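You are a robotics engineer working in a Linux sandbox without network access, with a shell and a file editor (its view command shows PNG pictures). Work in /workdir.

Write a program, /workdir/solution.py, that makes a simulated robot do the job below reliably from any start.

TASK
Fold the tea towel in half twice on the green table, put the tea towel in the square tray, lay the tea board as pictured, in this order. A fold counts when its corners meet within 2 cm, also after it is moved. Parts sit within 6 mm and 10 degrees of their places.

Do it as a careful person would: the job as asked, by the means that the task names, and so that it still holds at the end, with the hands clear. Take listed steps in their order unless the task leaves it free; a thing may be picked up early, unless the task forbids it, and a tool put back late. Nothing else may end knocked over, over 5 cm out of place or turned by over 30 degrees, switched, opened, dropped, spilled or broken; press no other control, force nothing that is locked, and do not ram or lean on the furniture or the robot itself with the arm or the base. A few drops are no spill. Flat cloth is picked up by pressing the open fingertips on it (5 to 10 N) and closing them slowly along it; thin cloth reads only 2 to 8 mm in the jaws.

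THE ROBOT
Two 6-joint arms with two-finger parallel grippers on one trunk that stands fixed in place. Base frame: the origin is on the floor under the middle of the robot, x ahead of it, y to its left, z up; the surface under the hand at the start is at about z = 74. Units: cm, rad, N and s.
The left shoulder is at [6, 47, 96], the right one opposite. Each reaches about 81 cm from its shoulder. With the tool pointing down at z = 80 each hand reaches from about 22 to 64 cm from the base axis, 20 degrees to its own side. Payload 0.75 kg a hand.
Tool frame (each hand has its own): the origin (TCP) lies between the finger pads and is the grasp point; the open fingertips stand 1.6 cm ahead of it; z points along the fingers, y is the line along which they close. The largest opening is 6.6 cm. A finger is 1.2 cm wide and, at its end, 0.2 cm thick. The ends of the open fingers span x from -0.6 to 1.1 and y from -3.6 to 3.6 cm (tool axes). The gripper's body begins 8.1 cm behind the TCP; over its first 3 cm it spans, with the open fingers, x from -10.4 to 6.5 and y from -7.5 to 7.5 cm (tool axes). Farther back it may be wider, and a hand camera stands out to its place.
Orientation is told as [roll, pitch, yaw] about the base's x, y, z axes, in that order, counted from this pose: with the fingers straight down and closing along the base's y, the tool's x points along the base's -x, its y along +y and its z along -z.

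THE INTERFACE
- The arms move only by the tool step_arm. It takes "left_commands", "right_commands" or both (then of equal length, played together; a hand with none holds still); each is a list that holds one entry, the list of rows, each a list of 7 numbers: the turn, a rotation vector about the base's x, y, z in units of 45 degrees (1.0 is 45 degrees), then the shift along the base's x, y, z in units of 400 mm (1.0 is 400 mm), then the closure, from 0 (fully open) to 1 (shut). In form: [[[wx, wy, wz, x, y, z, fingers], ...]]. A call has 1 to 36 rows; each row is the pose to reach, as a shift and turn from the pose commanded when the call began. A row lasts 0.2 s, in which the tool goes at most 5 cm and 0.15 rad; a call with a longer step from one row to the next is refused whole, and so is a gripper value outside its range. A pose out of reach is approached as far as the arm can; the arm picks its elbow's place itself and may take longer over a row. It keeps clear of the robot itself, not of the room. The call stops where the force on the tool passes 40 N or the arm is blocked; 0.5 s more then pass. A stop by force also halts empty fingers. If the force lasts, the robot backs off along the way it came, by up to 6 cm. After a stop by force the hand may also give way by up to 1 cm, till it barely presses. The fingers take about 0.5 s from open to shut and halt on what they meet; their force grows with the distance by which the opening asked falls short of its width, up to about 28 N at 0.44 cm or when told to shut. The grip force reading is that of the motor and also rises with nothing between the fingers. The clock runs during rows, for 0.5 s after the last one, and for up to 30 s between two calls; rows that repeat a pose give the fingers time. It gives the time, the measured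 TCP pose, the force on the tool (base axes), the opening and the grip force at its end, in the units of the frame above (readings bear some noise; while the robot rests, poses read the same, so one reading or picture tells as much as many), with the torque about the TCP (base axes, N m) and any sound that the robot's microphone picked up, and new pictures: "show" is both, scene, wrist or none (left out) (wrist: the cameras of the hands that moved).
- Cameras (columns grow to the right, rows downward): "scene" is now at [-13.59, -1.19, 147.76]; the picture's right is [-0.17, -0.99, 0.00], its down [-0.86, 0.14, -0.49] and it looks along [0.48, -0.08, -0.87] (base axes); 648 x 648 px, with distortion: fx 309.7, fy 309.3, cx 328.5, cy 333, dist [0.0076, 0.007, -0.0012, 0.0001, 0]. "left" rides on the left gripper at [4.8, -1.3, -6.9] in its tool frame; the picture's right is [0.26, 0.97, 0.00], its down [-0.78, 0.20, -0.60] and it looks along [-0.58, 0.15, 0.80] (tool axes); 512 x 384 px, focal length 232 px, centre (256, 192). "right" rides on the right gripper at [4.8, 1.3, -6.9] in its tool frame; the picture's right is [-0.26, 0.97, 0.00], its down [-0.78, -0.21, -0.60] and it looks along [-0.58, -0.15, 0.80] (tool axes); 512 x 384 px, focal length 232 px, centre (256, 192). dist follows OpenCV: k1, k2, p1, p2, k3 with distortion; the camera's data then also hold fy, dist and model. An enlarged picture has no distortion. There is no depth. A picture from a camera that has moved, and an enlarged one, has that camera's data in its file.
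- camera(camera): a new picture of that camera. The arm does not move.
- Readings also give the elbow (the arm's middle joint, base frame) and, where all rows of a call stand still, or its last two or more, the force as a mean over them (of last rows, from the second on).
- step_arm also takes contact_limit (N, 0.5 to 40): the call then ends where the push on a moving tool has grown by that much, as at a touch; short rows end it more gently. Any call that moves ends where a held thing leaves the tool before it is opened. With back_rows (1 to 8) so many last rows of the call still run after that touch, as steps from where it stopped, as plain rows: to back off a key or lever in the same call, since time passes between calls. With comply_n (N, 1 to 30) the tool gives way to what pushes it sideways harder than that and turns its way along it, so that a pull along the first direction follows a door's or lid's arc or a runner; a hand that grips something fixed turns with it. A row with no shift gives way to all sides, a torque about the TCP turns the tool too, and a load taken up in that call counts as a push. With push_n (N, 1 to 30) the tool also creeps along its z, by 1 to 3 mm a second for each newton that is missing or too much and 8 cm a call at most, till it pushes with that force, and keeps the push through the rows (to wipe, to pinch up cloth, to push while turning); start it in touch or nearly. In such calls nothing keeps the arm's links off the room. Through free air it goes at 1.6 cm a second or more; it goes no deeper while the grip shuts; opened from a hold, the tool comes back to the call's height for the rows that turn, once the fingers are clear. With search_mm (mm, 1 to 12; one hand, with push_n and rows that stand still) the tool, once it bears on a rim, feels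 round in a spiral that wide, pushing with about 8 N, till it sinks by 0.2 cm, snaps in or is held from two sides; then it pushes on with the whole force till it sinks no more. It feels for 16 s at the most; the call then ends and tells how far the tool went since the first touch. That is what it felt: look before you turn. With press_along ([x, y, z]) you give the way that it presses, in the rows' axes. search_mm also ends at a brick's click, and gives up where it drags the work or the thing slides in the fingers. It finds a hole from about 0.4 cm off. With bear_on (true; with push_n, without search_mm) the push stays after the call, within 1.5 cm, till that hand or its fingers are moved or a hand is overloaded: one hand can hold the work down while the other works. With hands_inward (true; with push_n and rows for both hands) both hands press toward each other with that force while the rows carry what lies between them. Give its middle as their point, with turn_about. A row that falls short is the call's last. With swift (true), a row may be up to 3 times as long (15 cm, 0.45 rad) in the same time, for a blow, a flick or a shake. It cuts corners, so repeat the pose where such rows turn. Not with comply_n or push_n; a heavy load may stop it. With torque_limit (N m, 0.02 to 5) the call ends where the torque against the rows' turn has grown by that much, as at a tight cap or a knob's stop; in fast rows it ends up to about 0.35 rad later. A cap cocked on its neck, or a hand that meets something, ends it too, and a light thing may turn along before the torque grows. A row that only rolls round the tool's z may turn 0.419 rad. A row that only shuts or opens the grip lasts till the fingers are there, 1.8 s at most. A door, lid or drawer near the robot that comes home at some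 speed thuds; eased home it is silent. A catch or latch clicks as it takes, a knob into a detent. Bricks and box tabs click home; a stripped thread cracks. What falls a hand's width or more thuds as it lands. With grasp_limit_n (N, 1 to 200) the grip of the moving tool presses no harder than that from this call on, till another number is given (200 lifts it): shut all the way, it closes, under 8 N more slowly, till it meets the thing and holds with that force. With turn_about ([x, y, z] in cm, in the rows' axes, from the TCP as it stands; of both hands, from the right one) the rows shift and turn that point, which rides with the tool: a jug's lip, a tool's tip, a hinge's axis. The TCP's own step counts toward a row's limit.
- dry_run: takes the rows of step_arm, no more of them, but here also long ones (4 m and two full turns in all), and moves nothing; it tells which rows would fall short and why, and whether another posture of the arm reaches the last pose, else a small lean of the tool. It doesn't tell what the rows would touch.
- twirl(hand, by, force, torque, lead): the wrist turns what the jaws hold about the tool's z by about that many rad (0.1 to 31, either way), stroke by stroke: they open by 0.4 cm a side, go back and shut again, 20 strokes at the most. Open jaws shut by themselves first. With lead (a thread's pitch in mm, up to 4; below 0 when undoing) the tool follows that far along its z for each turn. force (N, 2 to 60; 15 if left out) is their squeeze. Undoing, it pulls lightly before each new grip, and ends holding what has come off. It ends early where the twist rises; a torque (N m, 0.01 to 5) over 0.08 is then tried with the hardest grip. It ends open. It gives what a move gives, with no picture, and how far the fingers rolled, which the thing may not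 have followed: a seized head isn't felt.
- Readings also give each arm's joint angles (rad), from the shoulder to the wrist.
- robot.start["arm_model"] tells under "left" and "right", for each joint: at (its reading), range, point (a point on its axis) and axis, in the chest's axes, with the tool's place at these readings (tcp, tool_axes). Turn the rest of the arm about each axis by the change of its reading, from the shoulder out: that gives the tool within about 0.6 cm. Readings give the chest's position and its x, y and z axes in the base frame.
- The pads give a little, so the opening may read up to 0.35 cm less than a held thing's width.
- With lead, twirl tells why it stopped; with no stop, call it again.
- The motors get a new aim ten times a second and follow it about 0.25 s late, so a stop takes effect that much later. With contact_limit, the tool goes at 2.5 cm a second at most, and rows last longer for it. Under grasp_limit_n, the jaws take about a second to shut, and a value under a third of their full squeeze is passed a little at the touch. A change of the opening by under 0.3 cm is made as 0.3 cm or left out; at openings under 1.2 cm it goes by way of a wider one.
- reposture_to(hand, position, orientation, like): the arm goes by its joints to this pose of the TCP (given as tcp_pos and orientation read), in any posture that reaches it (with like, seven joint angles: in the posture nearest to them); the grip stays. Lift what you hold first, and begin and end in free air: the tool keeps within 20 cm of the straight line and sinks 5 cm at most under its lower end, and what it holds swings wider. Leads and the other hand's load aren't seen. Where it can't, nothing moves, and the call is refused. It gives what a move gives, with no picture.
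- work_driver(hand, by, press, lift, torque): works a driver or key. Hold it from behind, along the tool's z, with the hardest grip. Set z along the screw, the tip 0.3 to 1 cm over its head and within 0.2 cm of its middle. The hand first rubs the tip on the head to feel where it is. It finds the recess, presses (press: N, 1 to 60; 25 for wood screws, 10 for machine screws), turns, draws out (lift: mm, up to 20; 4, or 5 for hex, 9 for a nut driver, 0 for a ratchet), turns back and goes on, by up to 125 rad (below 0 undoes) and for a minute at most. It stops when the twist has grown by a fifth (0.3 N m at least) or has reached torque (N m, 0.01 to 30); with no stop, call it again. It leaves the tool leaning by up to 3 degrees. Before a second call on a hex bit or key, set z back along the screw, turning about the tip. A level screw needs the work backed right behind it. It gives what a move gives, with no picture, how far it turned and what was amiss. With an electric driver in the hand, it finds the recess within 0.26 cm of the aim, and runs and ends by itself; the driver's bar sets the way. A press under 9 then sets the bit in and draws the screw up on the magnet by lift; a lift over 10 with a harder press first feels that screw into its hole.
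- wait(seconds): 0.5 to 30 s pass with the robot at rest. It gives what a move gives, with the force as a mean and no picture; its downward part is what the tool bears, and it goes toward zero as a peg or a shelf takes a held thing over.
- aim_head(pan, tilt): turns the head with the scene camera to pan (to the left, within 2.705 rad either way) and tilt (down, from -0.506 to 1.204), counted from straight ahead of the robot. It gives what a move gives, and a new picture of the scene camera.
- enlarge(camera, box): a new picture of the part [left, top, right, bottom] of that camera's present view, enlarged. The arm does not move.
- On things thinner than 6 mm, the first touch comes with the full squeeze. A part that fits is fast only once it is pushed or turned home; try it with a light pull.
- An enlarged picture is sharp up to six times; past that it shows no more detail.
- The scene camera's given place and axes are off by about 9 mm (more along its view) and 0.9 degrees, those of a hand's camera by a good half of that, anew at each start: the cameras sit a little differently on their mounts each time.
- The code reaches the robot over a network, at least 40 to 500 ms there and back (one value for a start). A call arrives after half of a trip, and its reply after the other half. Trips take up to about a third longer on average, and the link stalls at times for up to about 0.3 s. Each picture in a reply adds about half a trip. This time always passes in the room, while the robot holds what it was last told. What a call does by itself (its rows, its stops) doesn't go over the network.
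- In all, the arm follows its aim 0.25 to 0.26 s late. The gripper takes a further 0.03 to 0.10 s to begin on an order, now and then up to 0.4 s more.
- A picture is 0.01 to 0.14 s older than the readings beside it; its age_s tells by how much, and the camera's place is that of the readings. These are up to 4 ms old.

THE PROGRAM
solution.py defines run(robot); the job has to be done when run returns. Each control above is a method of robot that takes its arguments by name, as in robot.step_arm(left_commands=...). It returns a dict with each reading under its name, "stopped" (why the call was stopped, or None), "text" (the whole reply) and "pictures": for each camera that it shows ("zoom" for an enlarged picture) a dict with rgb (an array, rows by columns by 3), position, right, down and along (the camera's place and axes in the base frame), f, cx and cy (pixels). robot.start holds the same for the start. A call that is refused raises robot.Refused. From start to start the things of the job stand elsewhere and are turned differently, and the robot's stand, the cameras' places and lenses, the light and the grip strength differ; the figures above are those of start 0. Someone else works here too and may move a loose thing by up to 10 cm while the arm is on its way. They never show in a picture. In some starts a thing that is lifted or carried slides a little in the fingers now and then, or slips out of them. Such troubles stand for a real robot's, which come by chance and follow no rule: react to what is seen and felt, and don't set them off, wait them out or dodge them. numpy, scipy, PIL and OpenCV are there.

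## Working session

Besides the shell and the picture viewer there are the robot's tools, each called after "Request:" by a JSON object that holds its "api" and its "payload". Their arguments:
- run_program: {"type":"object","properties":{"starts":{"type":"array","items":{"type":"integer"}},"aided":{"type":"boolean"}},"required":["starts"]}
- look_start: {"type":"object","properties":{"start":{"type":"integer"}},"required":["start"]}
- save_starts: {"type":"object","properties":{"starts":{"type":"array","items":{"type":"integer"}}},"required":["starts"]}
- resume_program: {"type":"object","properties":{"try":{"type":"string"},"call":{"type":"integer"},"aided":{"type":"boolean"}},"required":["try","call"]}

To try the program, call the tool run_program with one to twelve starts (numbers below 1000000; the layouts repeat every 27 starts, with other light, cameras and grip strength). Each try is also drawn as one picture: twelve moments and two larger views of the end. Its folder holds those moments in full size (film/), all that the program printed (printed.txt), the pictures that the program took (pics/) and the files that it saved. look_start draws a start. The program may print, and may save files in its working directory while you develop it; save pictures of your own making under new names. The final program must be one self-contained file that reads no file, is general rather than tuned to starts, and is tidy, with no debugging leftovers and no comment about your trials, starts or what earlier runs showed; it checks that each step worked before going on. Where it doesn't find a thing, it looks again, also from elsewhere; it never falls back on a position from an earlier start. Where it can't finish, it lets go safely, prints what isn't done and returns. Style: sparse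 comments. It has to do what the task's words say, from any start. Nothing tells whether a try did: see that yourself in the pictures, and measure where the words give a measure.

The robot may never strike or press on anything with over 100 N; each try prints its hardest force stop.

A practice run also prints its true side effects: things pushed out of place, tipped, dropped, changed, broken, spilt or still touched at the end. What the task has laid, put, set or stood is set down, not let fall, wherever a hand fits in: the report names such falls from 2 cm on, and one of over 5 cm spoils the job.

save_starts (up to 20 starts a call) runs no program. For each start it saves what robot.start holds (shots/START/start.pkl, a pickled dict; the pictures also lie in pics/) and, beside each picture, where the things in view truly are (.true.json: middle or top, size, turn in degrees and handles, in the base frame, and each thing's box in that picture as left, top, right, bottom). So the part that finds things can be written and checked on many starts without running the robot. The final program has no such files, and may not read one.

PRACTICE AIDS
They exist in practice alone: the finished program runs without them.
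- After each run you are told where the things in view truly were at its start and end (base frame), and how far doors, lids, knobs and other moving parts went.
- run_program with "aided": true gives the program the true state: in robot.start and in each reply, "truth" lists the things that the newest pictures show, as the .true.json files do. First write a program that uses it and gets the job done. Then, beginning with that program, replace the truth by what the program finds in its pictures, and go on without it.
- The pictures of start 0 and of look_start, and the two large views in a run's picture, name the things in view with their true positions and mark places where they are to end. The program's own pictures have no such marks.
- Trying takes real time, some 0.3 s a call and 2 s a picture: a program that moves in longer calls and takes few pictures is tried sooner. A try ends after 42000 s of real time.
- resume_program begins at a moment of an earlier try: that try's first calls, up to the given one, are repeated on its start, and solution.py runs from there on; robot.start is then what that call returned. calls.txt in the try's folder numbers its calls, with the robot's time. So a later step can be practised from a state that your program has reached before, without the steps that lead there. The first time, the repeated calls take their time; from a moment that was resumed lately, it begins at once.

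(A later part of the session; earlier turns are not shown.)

Request:
{"api": "run_program", "payload": {"starts": [120,121,122,123,124,125,126,127,128,129,130,131], "aided": true}}

```text
start 120: the program ran to its end; ended at 527 s after 286 calls; force stops 0; side effects: none; picture: runs/089_start120/film.png
truly, at the start (base frame, cm): tea towel middle [51.9, -4.1, 75.9], its own corners [[40.7, 2.4, 74.1], [49.9, -7.1, 74.1], [60.6, -13.7, 74.1], [59.0, 7.4, 74.1]], 41% lying open; green table top [58.8, 20.0, 74.0], turned 90.0 degrees; basket top [60.7, 28.7, 74.5], turned -91.0 degrees; bamboo tea board middle [45.1, -38.1, 75.1], turned -93.0 degrees; cup stand middle [30.6, 36.6, 74.6], turned -101.0 degrees; celadon cup middle [43.6, 34.9, 76.0], turned -97.0 degrees; cup stand middle [42.5, 22.1, 74.6], turned 40.0 degrees; celadon cup middle [44.8, 10.2, 76.0], turned -109.0 degrees; cup stand middle [30.8, 19.5, 74.6], turned -65.0 degrees; celadon cup middle [34.9, 2.4, 76.0], turned -146.0 degrees; small clay pot middle [77.4, -43.6, 76.8], turned -147.0 degrees; steel infuser middle [60.8, -20.6, 75.8], turned 132.0 degrees; clay lid middle [47.4, -21.7, 75.5], turned -87.0 degrees
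truly, at the end (base frame, cm): tea towel middle [61.5, 28.4, 75.2], its own corners [[65.5, 36.8, 74.8], [62.7, 36.0, 74.6], [65.0, 37.1, 74.6], [65.9, 36.8, 74.6]], 24% lying open; green table top [58.8, 20.0, 74.0], turned 90.0 degrees; basket top [60.7, 28.7, 74.5], turned -91.0 degrees; bamboo tea board middle [45.1, -38.1, 75.1], turned -93.0 degrees; cup stand middle [30.6, 36.6, 74.6], turned -101.0 degrees; celadon cup middle [43.6, 34.9, 76.0], turned -97.0 degrees; cup stand middle [42.5, 22.1, 74.6], turned 40.0 degrees; celadon cup middle [37.0, 31.8, 76.0], turned -100.0 degrees; cup stand middle [34.8, 21.8, 74.6], turned -56.0 degrees; celadon cup middle [29.3, 27.2, 76.0], turned -125.0 degrees; small clay pot middle [77.4, -43.6, 76.8], turned -147.0 degrees; steel infuser middle [60.8, -20.6, 75.8], turned 132.0 degrees; clay lid middle [64.3, -45.1, 75.5], turned -117.0 degrees; thumb nut middle [30.8, 43.0, 74.5], turned -90.0 degrees; thumb nut middle [30.8, 48.0, 74.5], turned -90.0 degrees; thumb nut middle [35.8, 43.0, 74.5], turned -90.0 degrees
flat after 4 t 282.5
fold1 stage 1 0.8 T-A [-0.3  0.7] U-B [-0.1  0.2]
fold2 stage 2 0.9 A(-0.4,-0.1,z0.6) T(-0.2,0.2,z0.5) U(0.2,0.1,z0.2) B(0.3,-0.1,z0.1) top 2.8
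prepat 2.4 A(1.0,-0.2,z1.3) T(1.1,-0.3,z0.9) U(-1.2,0.3,z0.7) B(-0.9,0.1,z0.6) top 3.9
tray stage 3 3.3 A(0.7,-0.3,z0.8) T(1.0,-0.5,z0.6) U(0.4,0.2,z0.6) B(-2.1,0.5,z0.6) top 3.1

start 121: the program ran to its end; ended at 577 s after 382 calls; force stops 0; side effects: none; picture: runs/089_start121/film.png
truly, at the start (base frame, cm): tea towel middle [54.6, -8.8, 75.4], its own corners [[50.2, -1.6, 74.1], [51.8, -10.6, 74.1], [62.6, -17.7, 74.3], [64.0, 1.9, 74.1]], 43% lying open; green table top [58.8, 20.0, 74.0], turned 90.0 degrees; basket top [61.5, 28.4, 74.5], turned -78.0 degrees; bamboo tea board middle [42.7, -31.5, 75.1], turned -79.0 degrees; cup stand middle [30.3, 34.3, 74.6], turned 171.0 degrees; celadon cup middle [43.4, 32.1, 76.0], turned -180.0 degrees; cup stand middle [40.2, 10.9, 74.6], turned 31.0 degrees; celadon cup middle [32.6, 22.8, 76.0], turned -145.0 degrees; cup stand middle [36.6, 1.8, 74.6], turned 81.0 degrees; celadon cup middle [39.2, -7.2, 76.0], turned 75.0 degrees; small clay pot middle [70.6, -42.0, 76.8], turned 163.0 degrees; steel infuser middle [52.3, 6.0, 75.8], turned 8.0 degrees; clay lid middle [65.0, -17.5, 75.5], turned -80.0 degrees
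truly, at the end (base frame, cm): tea towel middle [62.8, 27.9, 75.4], its own corners [[65.6, 37.2, 76.2], [62.8, 32.5, 74.6], [64.2, 36.1, 74.6], [65.5, 37.2, 75.9]], 25% lying open; green table top [58.8, 20.0, 74.0], turned 90.0 degrees; basket top [61.5, 28.4, 74.5], turned -78.0 degrees; bamboo tea board middle [42.7, -31.5, 75.1], turned -79.0 degrees; cup stand middle [30.3, 34.3, 74.6], turned 171.0 degrees; celadon cup middle [43.4, 32.1, 76.0], turned -180.0 degrees; cup stand middle [40.9, 22.7, 74.6], turned 41.0 degrees; celadon cup middle [32.6, 22.8, 76.0], turned -145.0 degrees; cup stand middle [37.9, 37.5, 74.6], turned 121.0 degrees; celadon cup middle [49.7, -45.8, 76.0], turned 26.0 degrees; small clay pot middle [70.6, -42.0, 76.8], turned 163.0 degrees; steel infuser middle [45.6, 38.8, 75.8], turned -11.0 degrees; clay lid middle [65.0, -17.5, 75.5], turned -80.0 degrees; thumb nut middle [30.8, 43.0, 74.5], turned -90.0 degrees; thumb nut middle [30.8, 48.0, 74.5], turned -90.0 degrees; thumb nut middle [35.8, 43.0, 74.5], turned -90.0 degrees
flat after 5 t 269.2
fold1 stage 1 0.8 T-A [0.  0.8] U-B [-0.3  0.3]
fold2 stage 2 1.2 A(-0.2,-0.4,z1.0) T(0.1,-0.0,z0.5) U(-0.0,0.3,z0.2) B(0.2,0.2,z0.1) top 1.4
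jaws [0.83]
tray stage 2 0.7 A(-0.2,-0.1,z0.7) T(-0.0,-0.0,z0.4) U(0.2,0.1,z0.2) B(0.1,0.0,z0.1) top 1.6
jaws [0.86]
tray stage 2 0.8 A(-0.2,0.1,z0.8) T(-0.1,0.1,z0.4) U(0.2,0.0,z0.2) B(0.1,-0.2,z0.1) top 2.3
prepat 5.4 A(1.4,0.6,z2.0) T(1.2,0.6,z1.7) U(0.7,0.1,z0.7) B(-3.4,-1.4,z0.6) top 3.1
tray stage 3 5.7 A(1.7,0.5,z2.2) T(1.7,0.5,z1.9) U(-0.0,0.5,z0.6) B(-3.4,-1.5,z0.6) top 3.0

start 122: the program ran to its end; ended at 534 s after 339 calls; force stops 0; side effects: none; picture: runs/089_start122/film.png
truly, at the start (base frame, cm): tea towel middle [50.2, -4.2, 75.9], its own corners [[45.4, 4.7, 74.1], [46.4, -7.1, 74.1], [57.8, -11.9, 74.1], [59.2, 6.2, 74.1]], 34% lying open; green table top [58.8, 25.0, 74.0], turned 90.0 degrees; basket top [56.6, 32.5, 74.5], turned -88.0 degrees; bamboo tea board middle [43.8, -33.5, 75.1], turned -90.0 degrees; cup stand middle [32.3, 32.1, 74.6], turned -50.0 degrees; celadon cup middle [33.9, 41.7, 76.0], turned 36.0 degrees; cup stand middle [35.4, 7.6, 74.6], turned -57.0 degrees; celadon cup middle [41.1, 33.0, 76.0], turned -87.0 degrees; cup stand middle [28.7, 20.9, 74.6], turned -93.0 degrees; celadon cup middle [50.2, 12.6, 76.0], turned 129.0 degrees; small clay pot middle [72.6, -35.0, 76.8], turned 148.0 degrees; steel infuser middle [64.6, 11.3, 75.8], turned 162.0 degrees; clay lid middle [51.5, -14.4, 75.5], turned 83.0 degrees; square tray middle [56.6, 32.5, 75.5], turned -88.0 degrees; thumb nut middle [35.8, 48.0, 74.5], turned -90.0 degrees; thumb nut middle [30.8, 48.0, 74.5], turned -90.0 degrees
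truly, at the end (base frame, cm): tea towel middle [56.7, 31.4, 74.9], its own corners [[63.0, 38.5, 75.4], [62.7, 38.2, 74.6], [63.1, 38.4, 74.8], [63.4, 38.6, 75.0]], 27% lying open; green table top [58.8, 25.0, 74.0], turned 90.0 degrees; basket top [56.6, 32.5, 74.5], turned -88.0 degrees; bamboo tea board middle [43.8, -33.5, 75.1], turned -90.0 degrees; cup stand middle [32.3, 32.1, 74.6], turned -50.0 degrees; celadon cup middle [33.9, 41.7, 76.0], turned 36.0 degrees; cup stand middle [36.9, 23.7, 74.6], turned -47.0 degrees; celadon cup middle [41.1, 33.0, 76.0], turned -87.0 degrees; cup stand middle [28.7, 20.9, 74.6], turned -93.0 degrees; celadon cup middle [41.4, 40.7, 76.0], turned 129.0 degrees; small clay pot middle [72.6, -35.0, 76.8], turned 148.0 degrees; steel infuser middle [64.6, 11.3, 75.8], turned 162.0 degrees; clay lid middle [63.2, -40.6, 75.5], turned 53.0 degrees; thumb nut middle [30.8, 48.0, 74.5], turned -90.0 degrees; thumb nut middle [35.8, 48.0, 74.5], turned -90.0 degrees; thumb nut middle [30.8, 53.0, 74.5], turned -90.0 degrees
flat after 8 t 311.9
fold1 stage 1 0.6 T-A [-0.2  0.5] U-B [-0.3  0. ]
fold2 stage 2 1.2 A(0.1,-0.4,z1.1) T(0.2,0.2,z0.5) U(-0.0,0.1,z0.4) B(-0.2,0.1,z0.1) top 1.7
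prepat 1.1 A(0.1,0.1,z1.5) T(0.3,0.1,z0.9) U(0.1,0.0,z0.8) B(-0.4,-0.2,z0.6) top 2.2
tray stage 3 0.9 A(-0.0,0.1,z1.4) T(0.4,0.2,z1.0) U(0.0,-0.0,z0.8) B(-0.4,-0.2,z0.6) top 2.2

start 123: the program ran to its end; ended at 484 s after 301 calls; force stops 0; side effects: none; picture: runs/089_start123/film.png
truly, at the start (base frame, cm): tea towel middle [53.9, 1.4, 75.6], its own corners [[49.8, 7.5, 74.1], [52.6, -0.2, 74.1], [60.7, -12.5, 74.1], [58.5, 7.0, 74.1]], 32% lying open; green table top [58.8, 25.0, 74.0], turned 90.0 degrees; basket top [57.9, 32.9, 74.5], turned -98.0 degrees; bamboo tea board middle [43.8, -33.5, 75.1], turned -90.0 degrees; cup stand middle [51.4, 11.5, 74.6], turned -5.0 degrees; celadon cup middle [28.3, 35.5, 76.0], turned 162.0 degrees; cup stand middle [32.1, 7.1, 74.6], turned -8.0 degrees; celadon cup middle [39.3, -8.8, 76.0], turned -81.0 degrees; cup stand middle [29.0, 22.3, 74.6], turned -177.0 degrees; celadon cup middle [39.7, 26.7, 76.0], turned -110.0 degrees; small clay pot middle [70.7, -37.6, 76.8], turned 138.0 degrees; steel infuser middle [66.6, -17.3, 75.8], turned -67.0 degrees; clay lid middle [49.2, -12.5, 75.5], turned -69.0 degrees; square tray middle [57.9, 32.9, 75.5], turned -98.0 degrees; thumb nut middle [35.8, 48.0, 74.5], turned -90.0 degrees; thumb nut middle [30.8, 48.0, 74.5], turned -90.0 degrees
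truly, at the end (base frame, cm): tea towel middle [58.6, 32.4, 74.9], its own corners [[66.1, 37.7, 74.8], [61.6, 34.0, 74.6], [67.1, 36.9, 74.6], [66.8, 37.5, 74.6]], 27% lying open; green table top [58.8, 25.0, 74.0], turned 90.0 degrees; basket top [57.9, 32.9, 74.5], turned -98.0 degrees; bamboo tea board middle [43.8, -33.5, 75.1], turned -90.0 degrees; cup stand middle [43.4, 41.7, 74.6], turned 26.0 degrees; celadon cup middle [28.3, 35.5, 76.0], turned 162.0 degrees; cup stand middle [37.3, 23.4, 74.6], turned 12.0 degrees; celadon cup middle [63.4, -40.4, 76.0], turned -121.0 degrees; cup stand middle [29.0, 22.3, 74.6], turned -177.0 degrees; celadon cup middle [39.8, 34.2, 76.0], turned -99.0 degrees; small clay pot middle [70.7, -37.6, 76.8], turned 138.0 degrees; steel infuser middle [66.6, -17.3, 75.8], turned -67.0 degrees; clay lid middle [63.5, -29.4, 75.5], turned -89.0 degrees; thumb nut middle [30.8, 48.0, 74.5], turned -90.0 degrees; thumb nut middle [35.8, 48.0, 74.5], turned -90.0 degrees; thumb nut middle [30.8, 53.0, 74.5], turned -90.0 degrees
flat after 4 t 282.1
fold1 stage 1 1.0 T-A [-0.6  0.8] U-B [-0.2  0.3]
fold2 stage 2 1.1 A(-0.5,-0.1,z0.7) T(-0.1,0.3,z0.6) U(0.4,-0.1,z0.2) B(0.4,-0.2,z0.1) top 1.5
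prepat 6.2 A(0.5,1.3,z0.8) T(1.2,1.2,z0.6) U(1.6,0.7,z0.6) B(-3.3,-3.1,z0.6) top 2.5
tray stage 3 6.3 A(0.6,1.2,z0.8) T(1.3,1.1,z0.6) U(1.7,0.5,z0.6) B(-3.6,-2.7,z0.6) top 2.2

start 124: the program ran to its end; ended at 601 s after 387 calls; force stops 0; side effects: none; picture: runs/089_start124/film.png
truly, at the start (base frame, cm): tea towel middle [55.6, -6.3, 76.0], its own corners [[49.2, 2.0, 74.1], [55.8, -7.4, 74.1], [65.3, -13.6, 74.1], [60.5, 2.3, 74.1]], 33% lying open; green table top [58.8, 15.0, 74.0], turned 90.0 degrees; basket top [58.8, 18.8, 74.5], turned -98.0 degrees; bamboo tea board middle [43.8, -43.5, 75.1], turned -90.0 degrees; cup stand middle [27.9, 31.1, 74.6], turned -21.0 degrees; celadon cup middle [40.1, 30.0, 76.0], turned 42.0 degrees; cup stand middle [37.1, 12.2, 74.6], turned -92.0 degrees; celadon cup middle [39.8, -2.8, 76.0], turned -88.0 degrees; cup stand middle [36.8, 21.1, 74.6], turned 76.0 degrees; celadon cup middle [35.3, -22.3, 76.0], turned -162.0 degrees; small clay pot middle [69.2, -43.9, 76.8], turned -40.0 degrees; steel infuser middle [44.2, -25.9, 75.8], turned 166.0 degrees; clay lid middle [55.0, -26.8, 75.5], turned 0.0 degrees; square tray middle [58.8, 18.8, 75.5], turned -98.0 degrees; thumb nut middle [35.8, 38.0, 74.5], turned -90.0 degrees; thumb nut middle [30.8, 38.0, 74.5], turned -90.0 degrees
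truly, at the end (base frame, cm): tea towel middle [44.2, -8.7, 74.3], its own corners [[44.9, 4.7, 75.2], [54.8, -20.3, 74.4], [34.8, -24.6, 74.3], [30.2, 0.7, 75.3]], 79% lying open; green table top [58.8, 15.0, 74.0], turned 90.0 degrees; basket top [58.8, 18.9, 74.5], turned -98.0 degrees; bamboo tea board middle [43.8, -43.5, 75.1], turned -90.0 degrees; cup stand middle [27.9, 31.1, 74.6], turned -21.0 degrees; celadon cup middle [40.1, 30.0, 76.0], turned 42.0 degrees; cup stand middle [29.6, 16.8, 74.6], turned -92.0 degrees; celadon cup middle [60.9, 34.9, 76.0], turned -37.0 degrees; cup stand middle [36.8, 21.1, 74.6], turned 76.0 degrees; celadon cup middle [66.0, -25.1, 76.0], turned -144.0 degrees; small clay pot middle [69.2, -43.9, 76.8], turned -40.0 degrees; steel infuser middle [63.4, -49.5, 75.8], turned 135.0 degrees; clay lid middle [63.3, -34.7, 75.5], turned -49.0 degrees; thumb nut middle [30.8, 43.0, 74.5], turned -90.0 degrees; thumb nut middle [35.8, 43.0, 74.5], turned -90.0 degrees; cell clamp middle [32.8, 49.2, 74.4], turned -90.0 degrees
enough

start 125: the program ran to its end; ended at 741 s after 478 calls; force stops 0; side effects: none; picture: runs/089_start125/film.png
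truly, at the start (base frame, cm): tea towel middle [52.8, -2.7, 75.9], its own corners [[49.1, 4.6, 74.7], [49.1, -5.5, 74.1], [62.0, -9.1, 74.1], [63.1, 1.0, 74.6]], 31% lying open; green table top [58.8, 25.0, 74.0], turned 90.0 degrees; basket top [59.7, 20.8, 74.5], turned 176.0 degrees; bamboo tea board middle [43.8, -33.5, 75.1], turned -90.0 degrees; cup stand middle [43.0, 33.2, 74.6], turned -96.0 degrees; celadon cup middle [35.0, 27.8, 76.0], turned 96.0 degrees; cup stand middle [29.9, 15.7, 74.6], turned 92.0 degrees; celadon cup middle [29.2, -2.4, 76.0], turned -111.0 degrees; cup stand middle [37.9, 16.0, 74.6], turned 162.0 degrees; celadon cup middle [40.4, 7.9, 76.0], turned 95.0 degrees; small clay pot middle [73.6, -36.6, 76.8], turned 90.0 degrees; steel infuser middle [64.0, -17.2, 75.8], turned -30.0 degrees; clay lid middle [40.0, -6.2, 75.5], turned -8.0 degrees; square tray middle [59.7, 20.8, 75.5], turned 176.0 degrees
truly, at the end (base frame, cm): tea towel middle [50.0, -2.6, 74.5], its own corners [[57.3, 3.5, 74.3], [56.9, 3.8, 74.2], [57.1, 3.6, 74.1], [57.1, 2.7, 74.6]], 25% lying open; green table top [58.8, 25.0, 74.0], turned 90.0 degrees; basket top [60.1, 22.6, 74.5], turned 172.0 degrees; bamboo tea board middle [43.8, -33.5, 75.1], turned -90.0 degrees; cup stand middle [43.0, 33.2, 74.6], turned -96.0 degrees; celadon cup middle [35.0, 27.8, 76.0], turned 96.0 degrees; cup stand middle [48.2, 39.8, 74.6], turned 142.0 degrees; celadon cup middle [39.2, 40.3, 76.0], turned -61.0 degrees; cup stand middle [41.2, 21.9, 74.6], turned 163.0 degrees; celadon cup middle [32.7, 35.2, 76.0], turned 125.0 degrees; small clay pot middle [73.6, -36.6, 76.8], turned 90.0 degrees; steel infuser middle [64.0, -17.2, 75.8], turned -30.0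 degrees; clay lid middle [29.2, 23.4, 75.5], turned -48.0 degrees; thumb nut middle [30.8, 48.0, 74.5], turned -90.0 degrees; thumb nut middle [35.8, 48.0, 74.5], turned -90.0 degrees; thumb nut middle [30.8, 53.0, 74.5], turned -90.0 degrees
flat after 21 t 619.8
fold1 stage 1 1.4 T-A [-0.6  1.2] U-B [-0.4  0.5]
enough

start 126: the program ran to its end; ended at 722 s after 400 calls; force stops 0; side effects: none; picture: runs/089_start126/film.png
truly, at the start (base frame, cm): tea towel middle [51.6, -11.9, 75.8], its own corners [[45.7, -4.6, 74.1], [46.5, -14.3, 74.1], [60.8, -20.5, 74.1], [60.4, -1.5, 74.1]], 34% lying open; green table top [58.8, 15.0, 74.0], turned 90.0 degrees; basket top [57.6, 12.7, 74.5], turned -12.0 degrees; bamboo tea board middle [41.9, -42.1, 75.1], turned -96.0 degrees; cup stand middle [65.3, 30.9, 74.6], turned -177.0 degrees; celadon cup middle [42.7, 30.9, 76.0], turned 112.0 degrees; cup stand middle [31.2, 27.1, 74.6], turned 148.0 degrees; celadon cup middle [40.7, 22.6, 76.0], turned -88.0 degrees; cup stand middle [37.8, -2.5, 74.6], turned -138.0 degrees; celadon cup middle [32.9, 12.2, 76.0], turned 33.0 degrees; small clay pot middle [71.8, -43.8, 76.8], turned 179.0 degrees; steel infuser middle [47.1, -21.9, 75.8], turned 56.0 degrees; clay lid middle [56.7, -25.6, 75.5], turned -26.0 degrees; square tray middle [57.6, 12.7, 75.5], turned -12.0 degrees; thumb nut middle [30.8, 38.0, 74.5], turned -90.0 degrees; thumb nut middle [35.8, 38.0, 74.5], turned -90.0 degrees
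truly, at the end (base frame, cm): tea towel middle [57.8, 13.0, 74.9], its own corners [[64.9, 19.2, 75.2], [64.1, 18.8, 74.6], [65.3, 18.8, 74.6], [64.8, 19.3, 75.0]], 26% lying open; green table top [58.8, 15.0, 74.0], turned 90.0 degrees; basket top [57.5, 13.3, 74.5], turned -13.0 degrees; bamboo tea board middle [41.9, -42.1, 75.1], turned -96.0 degrees; cup stand middle [65.3, 30.9, 74.6], turned -177.0 degrees; celadon cup middle [42.7, 30.9, 76.0], turned 112.0 degrees; cup stand middle [31.2, 27.1, 74.6], turned 148.0 degrees; celadon cup middle [40.7, 22.6, 76.0], turned -88.0 degrees; cup stand middle [35.0, 16.8, 74.6], turned -98.0 degrees; celadon cup middle [50.8, 31.1, 76.0], turned 64.0 degrees; small clay pot middle [71.8, -43.8, 76.8], turned 179.0 degrees; steel infuser middle [61.7, -47.4, 75.8], turned 26.0 degrees; clay lid middle [61.8, -39.9, 75.5], turned -66.0 degrees; thumb nut middle [30.8, 43.0, 74.5], turned -90.0 degrees; cell clamp middle [32.8, 49.2, 74.4], turned -90.0 degrees; thumb nut middle [35.8, 43.0, 74.5], turned -90.0 degrees
flat after 5 t 313.7
fold1 stage 1 1.2 T-A [0.2 1.2] U-B [0.1 0.7]
fold2 stage 1 1.3 T-A [0.  1.3] U-B [-0.1  0.7]
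jaws [0.76]
jaws [0.2]
fold2 stage 2 1.7 A(-0.6,-0.1,z1.0) T(-0.6,0.5,z0.6) U(0.5,0.1,z0.2) B(0.5,-0.7,z0.1) top 2.1
tray stage 2 1.8 A(-0.7,0.1,z1.0) T(-0.5,0.5,z0.6) U(0.6,0.2,z0.1) B(0.7,-0.7,z0.1) top 1.8
jaws [0.84]
tray stage 2 1.2 A(-0.3,0.2,z0.7) T(-0.3,0.3,z0.3) U(0.1,0.0,z0.1) B(0.4,-0.6,z0.1) top 2.2
jaws [1.08]
tray stage 2 1.2 A(-0.4,0.3,z0.6) T(-0.0,0.2,z0.5) U(0.3,-0.0,z0.2) B(0.2,-0.5,z0.1) top 1.8
prepat 1.2 A(-0.1,0.3,z1.5) T(-0.2,0.3,z1.4) U(0.4,-0.2,z0.6) B(-0.1,-0.5,z0.6) top 3.1
tray stage 3 1.2 A(0.1,0.2,z1.2) T(0.0,0.3,z1.0) U(0.5,-0.2,z0.6) B(-0.7,-0.3,z0.6) top 2.4

start 127: the program ran to its end; ended at 740 s after 409 calls; force stops 0; side effects: none; picture: runs/089_start127/film.png
truly, at the start (base frame, cm): tea towel middle [48.0, -13.6, 75.9], its own corners [[43.5, -6.2, 74.3], [43.5, -15.6, 74.1], [57.7, -18.9, 74.2], [52.9, -2.9, 74.1]], 34% lying open; green table top [58.8, 15.0, 74.0], turned 90.0 degrees; basket top [57.2, 22.1, 74.5], turned -106.0 degrees; bamboo tea board middle [46.2, -44.3, 75.1], turned -90.0 degrees; cup stand middle [29.6, 26.3, 74.6], turned -86.0 degrees; celadon cup middle [37.8, 27.5, 76.0], turned -26.0 degrees; cup stand middle [36.0, -12.2, 74.6], turned -176.0 degrees; celadon cup middle [51.2, 0.4, 76.0], turned 95.0 degrees; cup stand middle [59.7, 3.0, 74.6], turned 25.0 degrees; celadon cup middle [30.5, 15.1, 76.0], turned -142.0 degrees; small clay pot middle [79.9, -44.4, 76.8], turned -89.0 degrees; steel infuser middle [67.1, -14.0, 75.8], turned -115.0 degrees; clay lid middle [30.6, -21.7, 75.5], turned 29.0 degrees; thumb nut middle [30.8, 38.0, 74.5], turned -90.0 degrees
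truly, at the end (base frame, cm): tea towel middle [57.9, 21.2, 75.0], its own corners [[65.8, 25.5, 76.0], [65.2, 25.6, 76.1], [65.7, 26.5, 74.6], [66.1, 26.2, 75.6]], 26% lying open; green table top [58.8, 15.0, 74.0], turned 90.0 degrees; basket top [57.2, 22.1, 74.5], turned -106.0 degrees; bamboo tea board middle [46.2, -44.3, 75.1], turned -90.0 degrees; cup stand middle [29.6, 26.3, 74.6], turned -86.0 degrees; celadon cup middle [37.8, 27.5, 76.0], turned -26.0 degrees; cup stand middle [29.5, -29.8, 74.6], turned -176.0 degrees; celadon cup middle [44.2, 32.6, 76.0], turned 176.0 degrees; cup stand middle [63.9, 45.6, 74.6], turned 85.0 degrees; celadon cup middle [30.5, 15.1, 76.0], turned -142.0 degrees; small clay pot middle [79.9, -44.4, 76.8], turned -89.0 degrees; steel infuser middle [67.1, -14.0, 75.8], turned -115.0 degrees; clay lid middle [59.0, -29.4, 75.5], turned 20.0 degrees; thumb nut middle [30.8, 43.0, 74.5], turned -90.0 degrees; cell clamp middle [32.8, 49.2, 74.4], turned -90.0 degrees; thumb nut middle [35.8, 43.0, 74.5], turned -90.0 degrees
flat after 9 t 504.3
fold1 stage 1 1.5 T-A [-0.4  1.4] U-B [-0.8  0.2]
jaws [0.32]
fold2 stage 2 1.9 A(-0.1,-1.0,z1.5) T(0.1,-0.3,z1.7) U(-0.2,0.6,z1.3) B(0.3,0.7,z0.7) top 2.0
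prepat 1.7 A(-0.4,-0.4,z2.0) T(0.3,-0.4,z2.0) U(0.3,0.3,z1.6) B(-0.2,0.5,z0.6) top 2.4
enough

start 128: the program ran to its end; ended at 564 s after 328 calls; force stops 0; side effects: none; picture: runs/089_start128/film.png
truly, at the start (base frame, cm): tea towel middle [56.0, -8.3, 75.8], its own corners [[49.8, -0.1, 74.1], [57.3, -8.1, 74.1], [66.0, -15.5, 74.2], [59.8, -0.2, 74.1]], 33% lying open; green table top [63.8, 20.0, 74.0], turned 90.0 degrees; basket top [63.0, 20.8, 74.5], turned -90.0 degrees; bamboo tea board middle [48.8, -38.5, 75.1], turned -90.0 degrees; cup stand middle [33.0, 36.2, 74.6], turned -61.0 degrees; celadon cup middle [63.9, 39.6, 76.0], turned -4.0 degrees; cup stand middle [41.2, 8.5, 74.6], turned 147.0 degrees; celadon cup middle [38.1, -12.8, 76.0], turned -111.0 degrees; cup stand middle [31.5, 15.2, 74.6], turned -83.0 degrees; celadon cup middle [44.7, 32.9, 76.0], turned 148.0 degrees; small clay pot middle [77.8, -39.6, 76.8], turned -13.0 degrees; steel infuser middle [64.8, -20.9, 75.8], turned 93.0 degrees; clay lid middle [50.0, -18.1, 75.5], turned -1.0 degrees; square tray middle [63.0, 20.8, 75.5], turned -90.0 degrees; thumb nut middle [35.8, 43.0, 74.5], turned -90.0 degrees; thumb nut middle [40.8, 43.0, 74.5], turned -90.0 degrees
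truly, at the end (base frame, cm): tea towel middle [45.9, -6.1, 74.3], its own corners [[58.5, 8.4, 74.2], [60.1, -19.0, 75.1], [36.6, -20.2, 74.7], [35.6, 4.9, 75.5]], 88% lying open; green table top [63.8, 20.0, 74.0], turned 90.0 degrees; basket top [63.0, 20.8, 74.5], turned -90.0 degrees; bamboo tea board middle [48.8, -38.5, 75.1], turned -90.0 degrees; cup stand middle [33.0, 36.2, 74.6], turned -61.0 degrees; celadon cup middle [63.9, 39.6, 76.0], turned -4.0 degrees; cup stand middle [37.8, 21.4, 74.6], turned 157.0 degrees; celadon cup middle [52.0, 37.3, 76.0], turned -2.0 degrees; cup stand middle [31.5, 15.2, 74.6], turned -83.0 degrees; celadon cup middle [44.7, 32.9, 76.0], turned 148.0 degrees; small clay pot middle [77.8, -39.6, 76.8], turned -13.0 degrees; steel infuser middle [68.2, -34.2, 75.8], turned 84.0 degrees; clay lid middle [68.1, -44.0, 75.5], turned -30.0 degrees; thumb nut middle [35.8, 43.0, 74.5], turned -90.0 degrees; thumb nut middle [35.8, 48.0, 74.5], turned -90.0 degrees; thumb nut middle [40.8, 43.0, 74.5], turned -90.0 degrees
enough

start 129: the program ran to its end; ended at 655 s after 383 calls; force stops 0; side effects: none; picture: runs/089_start129/film.png
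truly, at the start (base frame, cm): tea towel middle [49.3, -3.1, 75.6], its own corners [[38.1, 1.9, 76.2], [45.6, -5.1, 74.1], [58.8, -11.0, 74.1], [56.5, 8.2, 74.1]], 40% lying open; green table top [58.8, 25.0, 74.0], turned 90.0 degrees; basket top [60.7, 35.9, 74.5], turned -96.0 degrees; bamboo tea board middle [42.6, -31.4, 75.1], turned -89.0 degrees; cup stand middle [38.8, 14.8, 74.6], turned 118.0 degrees; celadon cup middle [29.0, 26.9, 76.0], turned -70.0 degrees; cup stand middle [36.3, 39.1, 74.6], turned -18.0 degrees; celadon cup middle [52.4, 16.1, 76.0], turned 98.0 degrees; cup stand middle [42.5, 23.9, 74.6], turned 107.0 degrees; celadon cup middle [35.8, 3.0, 76.0], turned 75.0 degrees; small clay pot middle [70.4, -36.2, 76.8], turned -6.0 degrees; steel infuser middle [49.1, -15.0, 75.8], turned 46.0 degrees; clay lid middle [66.9, -12.7, 75.5], turned -85.0 degrees
truly, at the end (base frame, cm): tea towel middle [44.0, -4.6, 74.2], its own corners [[54.9, 11.5, 74.2], [59.9, -16.4, 74.1], [32.0, -18.1, 74.1], [32.1, 6.0, 74.1]], 87% lying open; green table top [58.8, 25.0, 74.0], turned 90.0 degrees; basket top [60.7, 35.9, 74.5], turned -96.0 degrees; bamboo tea board middle [42.6, -31.4, 75.1], turned -89.0 degrees; cup stand middle [36.3, 29.7, 74.6], turned 137.0 degrees; celadon cup middle [29.0, 26.9, 76.0], turned -70.0 degrees; cup stand middle [36.3, 39.1, 74.6], turned -18.0 degrees; celadon cup middle [45.6, 42.4, 76.0], turned 137.0 degrees; cup stand middle [42.5, 23.9, 74.6], turned 107.0 degrees; celadon cup middle [43.2, 34.9, 76.0], turned 114.0 degrees; small clay pot middle [70.4, -36.2, 76.8], turned -6.0 degrees; steel infuser middle [62.3, -41.0, 75.8], turned 16.0 degrees; clay lid middle [66.9, -12.7, 75.5], turned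 -85.0 degrees; thumb nut middle [30.8, 48.0, 74.5], turned -90.0 degrees; thumb nut middle [35.8, 48.0, 74.5], turned -90.0 degrees; thumb nut middle [30.8, 53.0, 74.5], turned -90.0 degrees
enough

start 130: the program ran to its end; ended at 558 s after 337 calls; force stops 0; side effects: none; picture: runs/089_start130/film.png
truly, at the start (base frame, cm): tea towel middle [57.1, -16.1, 75.8], its own corners [[47.4, -6.0, 75.2], [54.4, -19.2, 74.1], [65.5, -24.9, 74.1], [65.2, -6.9, 74.1]], 37% lying open; green table top [58.8, 10.0, 74.0], turned 90.0 degrees; basket top [66.1, 16.2, 74.5], turned 171.0 degrees; bamboo tea board middle [43.8, -48.5, 75.1], turned -90.0 degrees; cup stand middle [29.0, 27.2, 74.6], turned -100.0 degrees; celadon cup middle [40.1, 27.6, 76.0], turned -81.0 degrees; cup stand middle [46.4, 18.6, 74.6], turned 20.0 degrees; celadon cup middle [32.0, -5.8, 76.0], turned 93.0 degrees; cup stand middle [37.6, 14.2, 74.6], turned 165.0 degrees; celadon cup middle [44.9, -1.1, 76.0], turned -65.0 degrees; small clay pot middle [67.1, -51.0, 76.8], turned -71.0 degrees; steel infuser middle [55.4, -34.5, 75.8], turned 82.0 degrees; clay lid middle [64.9, -37.9, 75.5], turned -69.0 degrees; thumb nut middle [30.8, 33.0, 74.5], turned -90.0 degrees; thumb nut middle [35.8, 33.0, 74.5], turned -90.0 degrees
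truly, at the end (base frame, cm): tea towel middle [66.3, 16.7, 75.4], its own corners [[61.5, 22.3, 74.8], [62.6, 23.1, 74.6], [65.0, 25.9, 74.9], [64.8, 25.7, 75.7]], 24% lying open; green table top [58.8, 10.0, 74.0], turned 90.0 degrees; basket top [66.2, 16.2, 74.5], turned 171.0 degrees; bamboo tea board middle [43.8, -48.5, 75.1], turned -90.0 degrees; cup stand middle [29.0, 27.2, 74.6], turned -100.0 degrees; celadon cup middle [40.1, 27.6, 76.0], turned -81.0 degrees; cup stand middle [46.4, 18.6, 74.6], turned 20.0 degrees; celadon cup middle [51.6, 24.9, 76.0], turned 124.0 degrees; cup stand middle [37.6, 14.2, 74.6], turned 165.0 degrees; celadon cup middle [29.0, 19.0, 76.0], turned -114.0 degrees; small clay pot middle [67.1, -51.0, 76.8], turned -71.0 degrees; steel infuser middle [55.4, -34.5, 75.8], turned 82.0 degrees; clay lid middle [64.9, -37.9, 75.5], turned -69.0 degrees; cell clamp middle [32.8, 44.2, 74.4], turned -90.0 degrees; cell clamp middle [32.8, 49.0, 74.4], turned -90.0 degrees; thumb nut middle [30.8, 38.0, 74.5], turned -90.0 degrees
flat after 9 t 312.9
fold1 stage 1 1.6 T-A [-0.5  1.5] U-B [-0.5  0.7]
fold2 stage 2 1.1 A(-0.2,-0.5,z0.8) T(-0.0,0.2,z0.7) U(-0.2,0.4,z0.2) B(0.4,-0.0,z0.1) top 2.0
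prepat 4.4 A(1.7,-0.4,z1.4) T(1.9,-0.4,z0.9) U(-1.3,0.1,z0.6) B(-2.3,0.8,z0.6) top 3.2
tray stage 3 5.0 A(1.9,-0.4,z1.7) T(2.2,-0.4,z0.9) U(-1.4,0.1,z0.6) B(-2.7,0.7,z0.8) top 3.1

start 131: the program ran to its end; ended at 316 s after 216 calls; force stops 0; side effects: none; picture: runs/089_start131/film.png
truly, at the start (base frame, cm): tea towel middle [51.6, -16.9, 75.8], its own corners [[45.7, -9.6, 74.1], [46.5, -19.3, 74.1], [60.8, -25.5, 74.1], [60.4, -6.5, 74.1]], 34% lying open; green table top [58.8, 10.0, 74.0], turned 90.0 degrees; basket top [58.0, 5.0, 74.5], turned 1.0 degrees; bamboo tea board middle [42.7, -47.6, 75.1], turned -92.0 degrees; cup stand middle [32.7, 25.8, 74.6], turned 56.0 degrees; celadon cup middle [44.0, 27.4, 76.0], turned -157.0 degrees; cup stand middle [33.8, 15.6, 74.6], turned -41.0 degrees; celadon cup middle [33.1, -17.8, 76.0], turned 90.0 degrees; cup stand middle [41.8, -5.3, 74.6], turned -95.0 degrees; celadon cup middle [39.9, 5.0, 76.0], turned 157.0 degrees; small clay pot middle [78.7, -51.9, 76.8], turned -159.0 degrees; steel infuser middle [67.0, -30.6, 75.8], turned -82.0 degrees; clay lid middle [54.7, -28.4, 75.5], turned 171.0 degrees; square tray middle [58.0, 5.0, 75.5], turned 1.0 degrees; thumb nut middle [35.8, 33.0, 74.5], turned -90.0 degrees; thumb nut middle [30.8, 33.0, 74.5], turned -90.0 degrees
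truly, at the end (base frame, cm): tea towel middle [42.7, -17.4, 74.2], its own corners [[32.1, -0.8, 74.2], [25.9, -28.2, 74.2], [53.2, -34.4, 74.1], [58.5, -6.3, 74.1]], 95% lying open; green table top [58.8, 10.0, 74.0], turned 90.0 degrees; basket top [58.0, 5.0, 74.5], turned 1.0 degrees; bamboo tea board middle [42.7, -47.6, 75.1], turned -92.0 degrees; cup stand middle [32.7, 25.8, 74.6], turned 56.0 degrees; celadon cup middle [44.0, 27.4, 76.0], turned -157.0 degrees; cup stand middle [33.8, 15.6, 74.6], turned -41.0 degrees; celadon cup middle [62.3, -52.2, 76.0], turned 41.0 degrees; cup stand middle [50.7, 21.0, 74.6], turned -54.0 degrees; celadon cup middle [42.7, 19.7, 76.0], turned 166.0 degrees; small clay pot middle [78.7, -51.9, 76.8], turned -159.0 degrees; steel infuser middle [67.0, -30.6, 75.8], turned -82.0 degrees; clay lid middle [62.3, -44.6, 75.5], turned 131.0 degrees; cell clamp middle [32.8, 44.2, 74.4], turned -90.0 degrees; cell clamp middle [32.8, 49.0, 74.4], turned -90.0 degrees; thumb nut middle [30.8, 38.0, 74.5], turned -90.0 degrees
flat after 3 t 228.2
fold1 stage 0 27.1 T-A [26.5 -5.6] U-B [26.2 -6. ]
flat after 1 t 274.8
fold1 stage 0 28.0 T-A [26.4 -5.5] U-B [27.3 -6.2]
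enough
```

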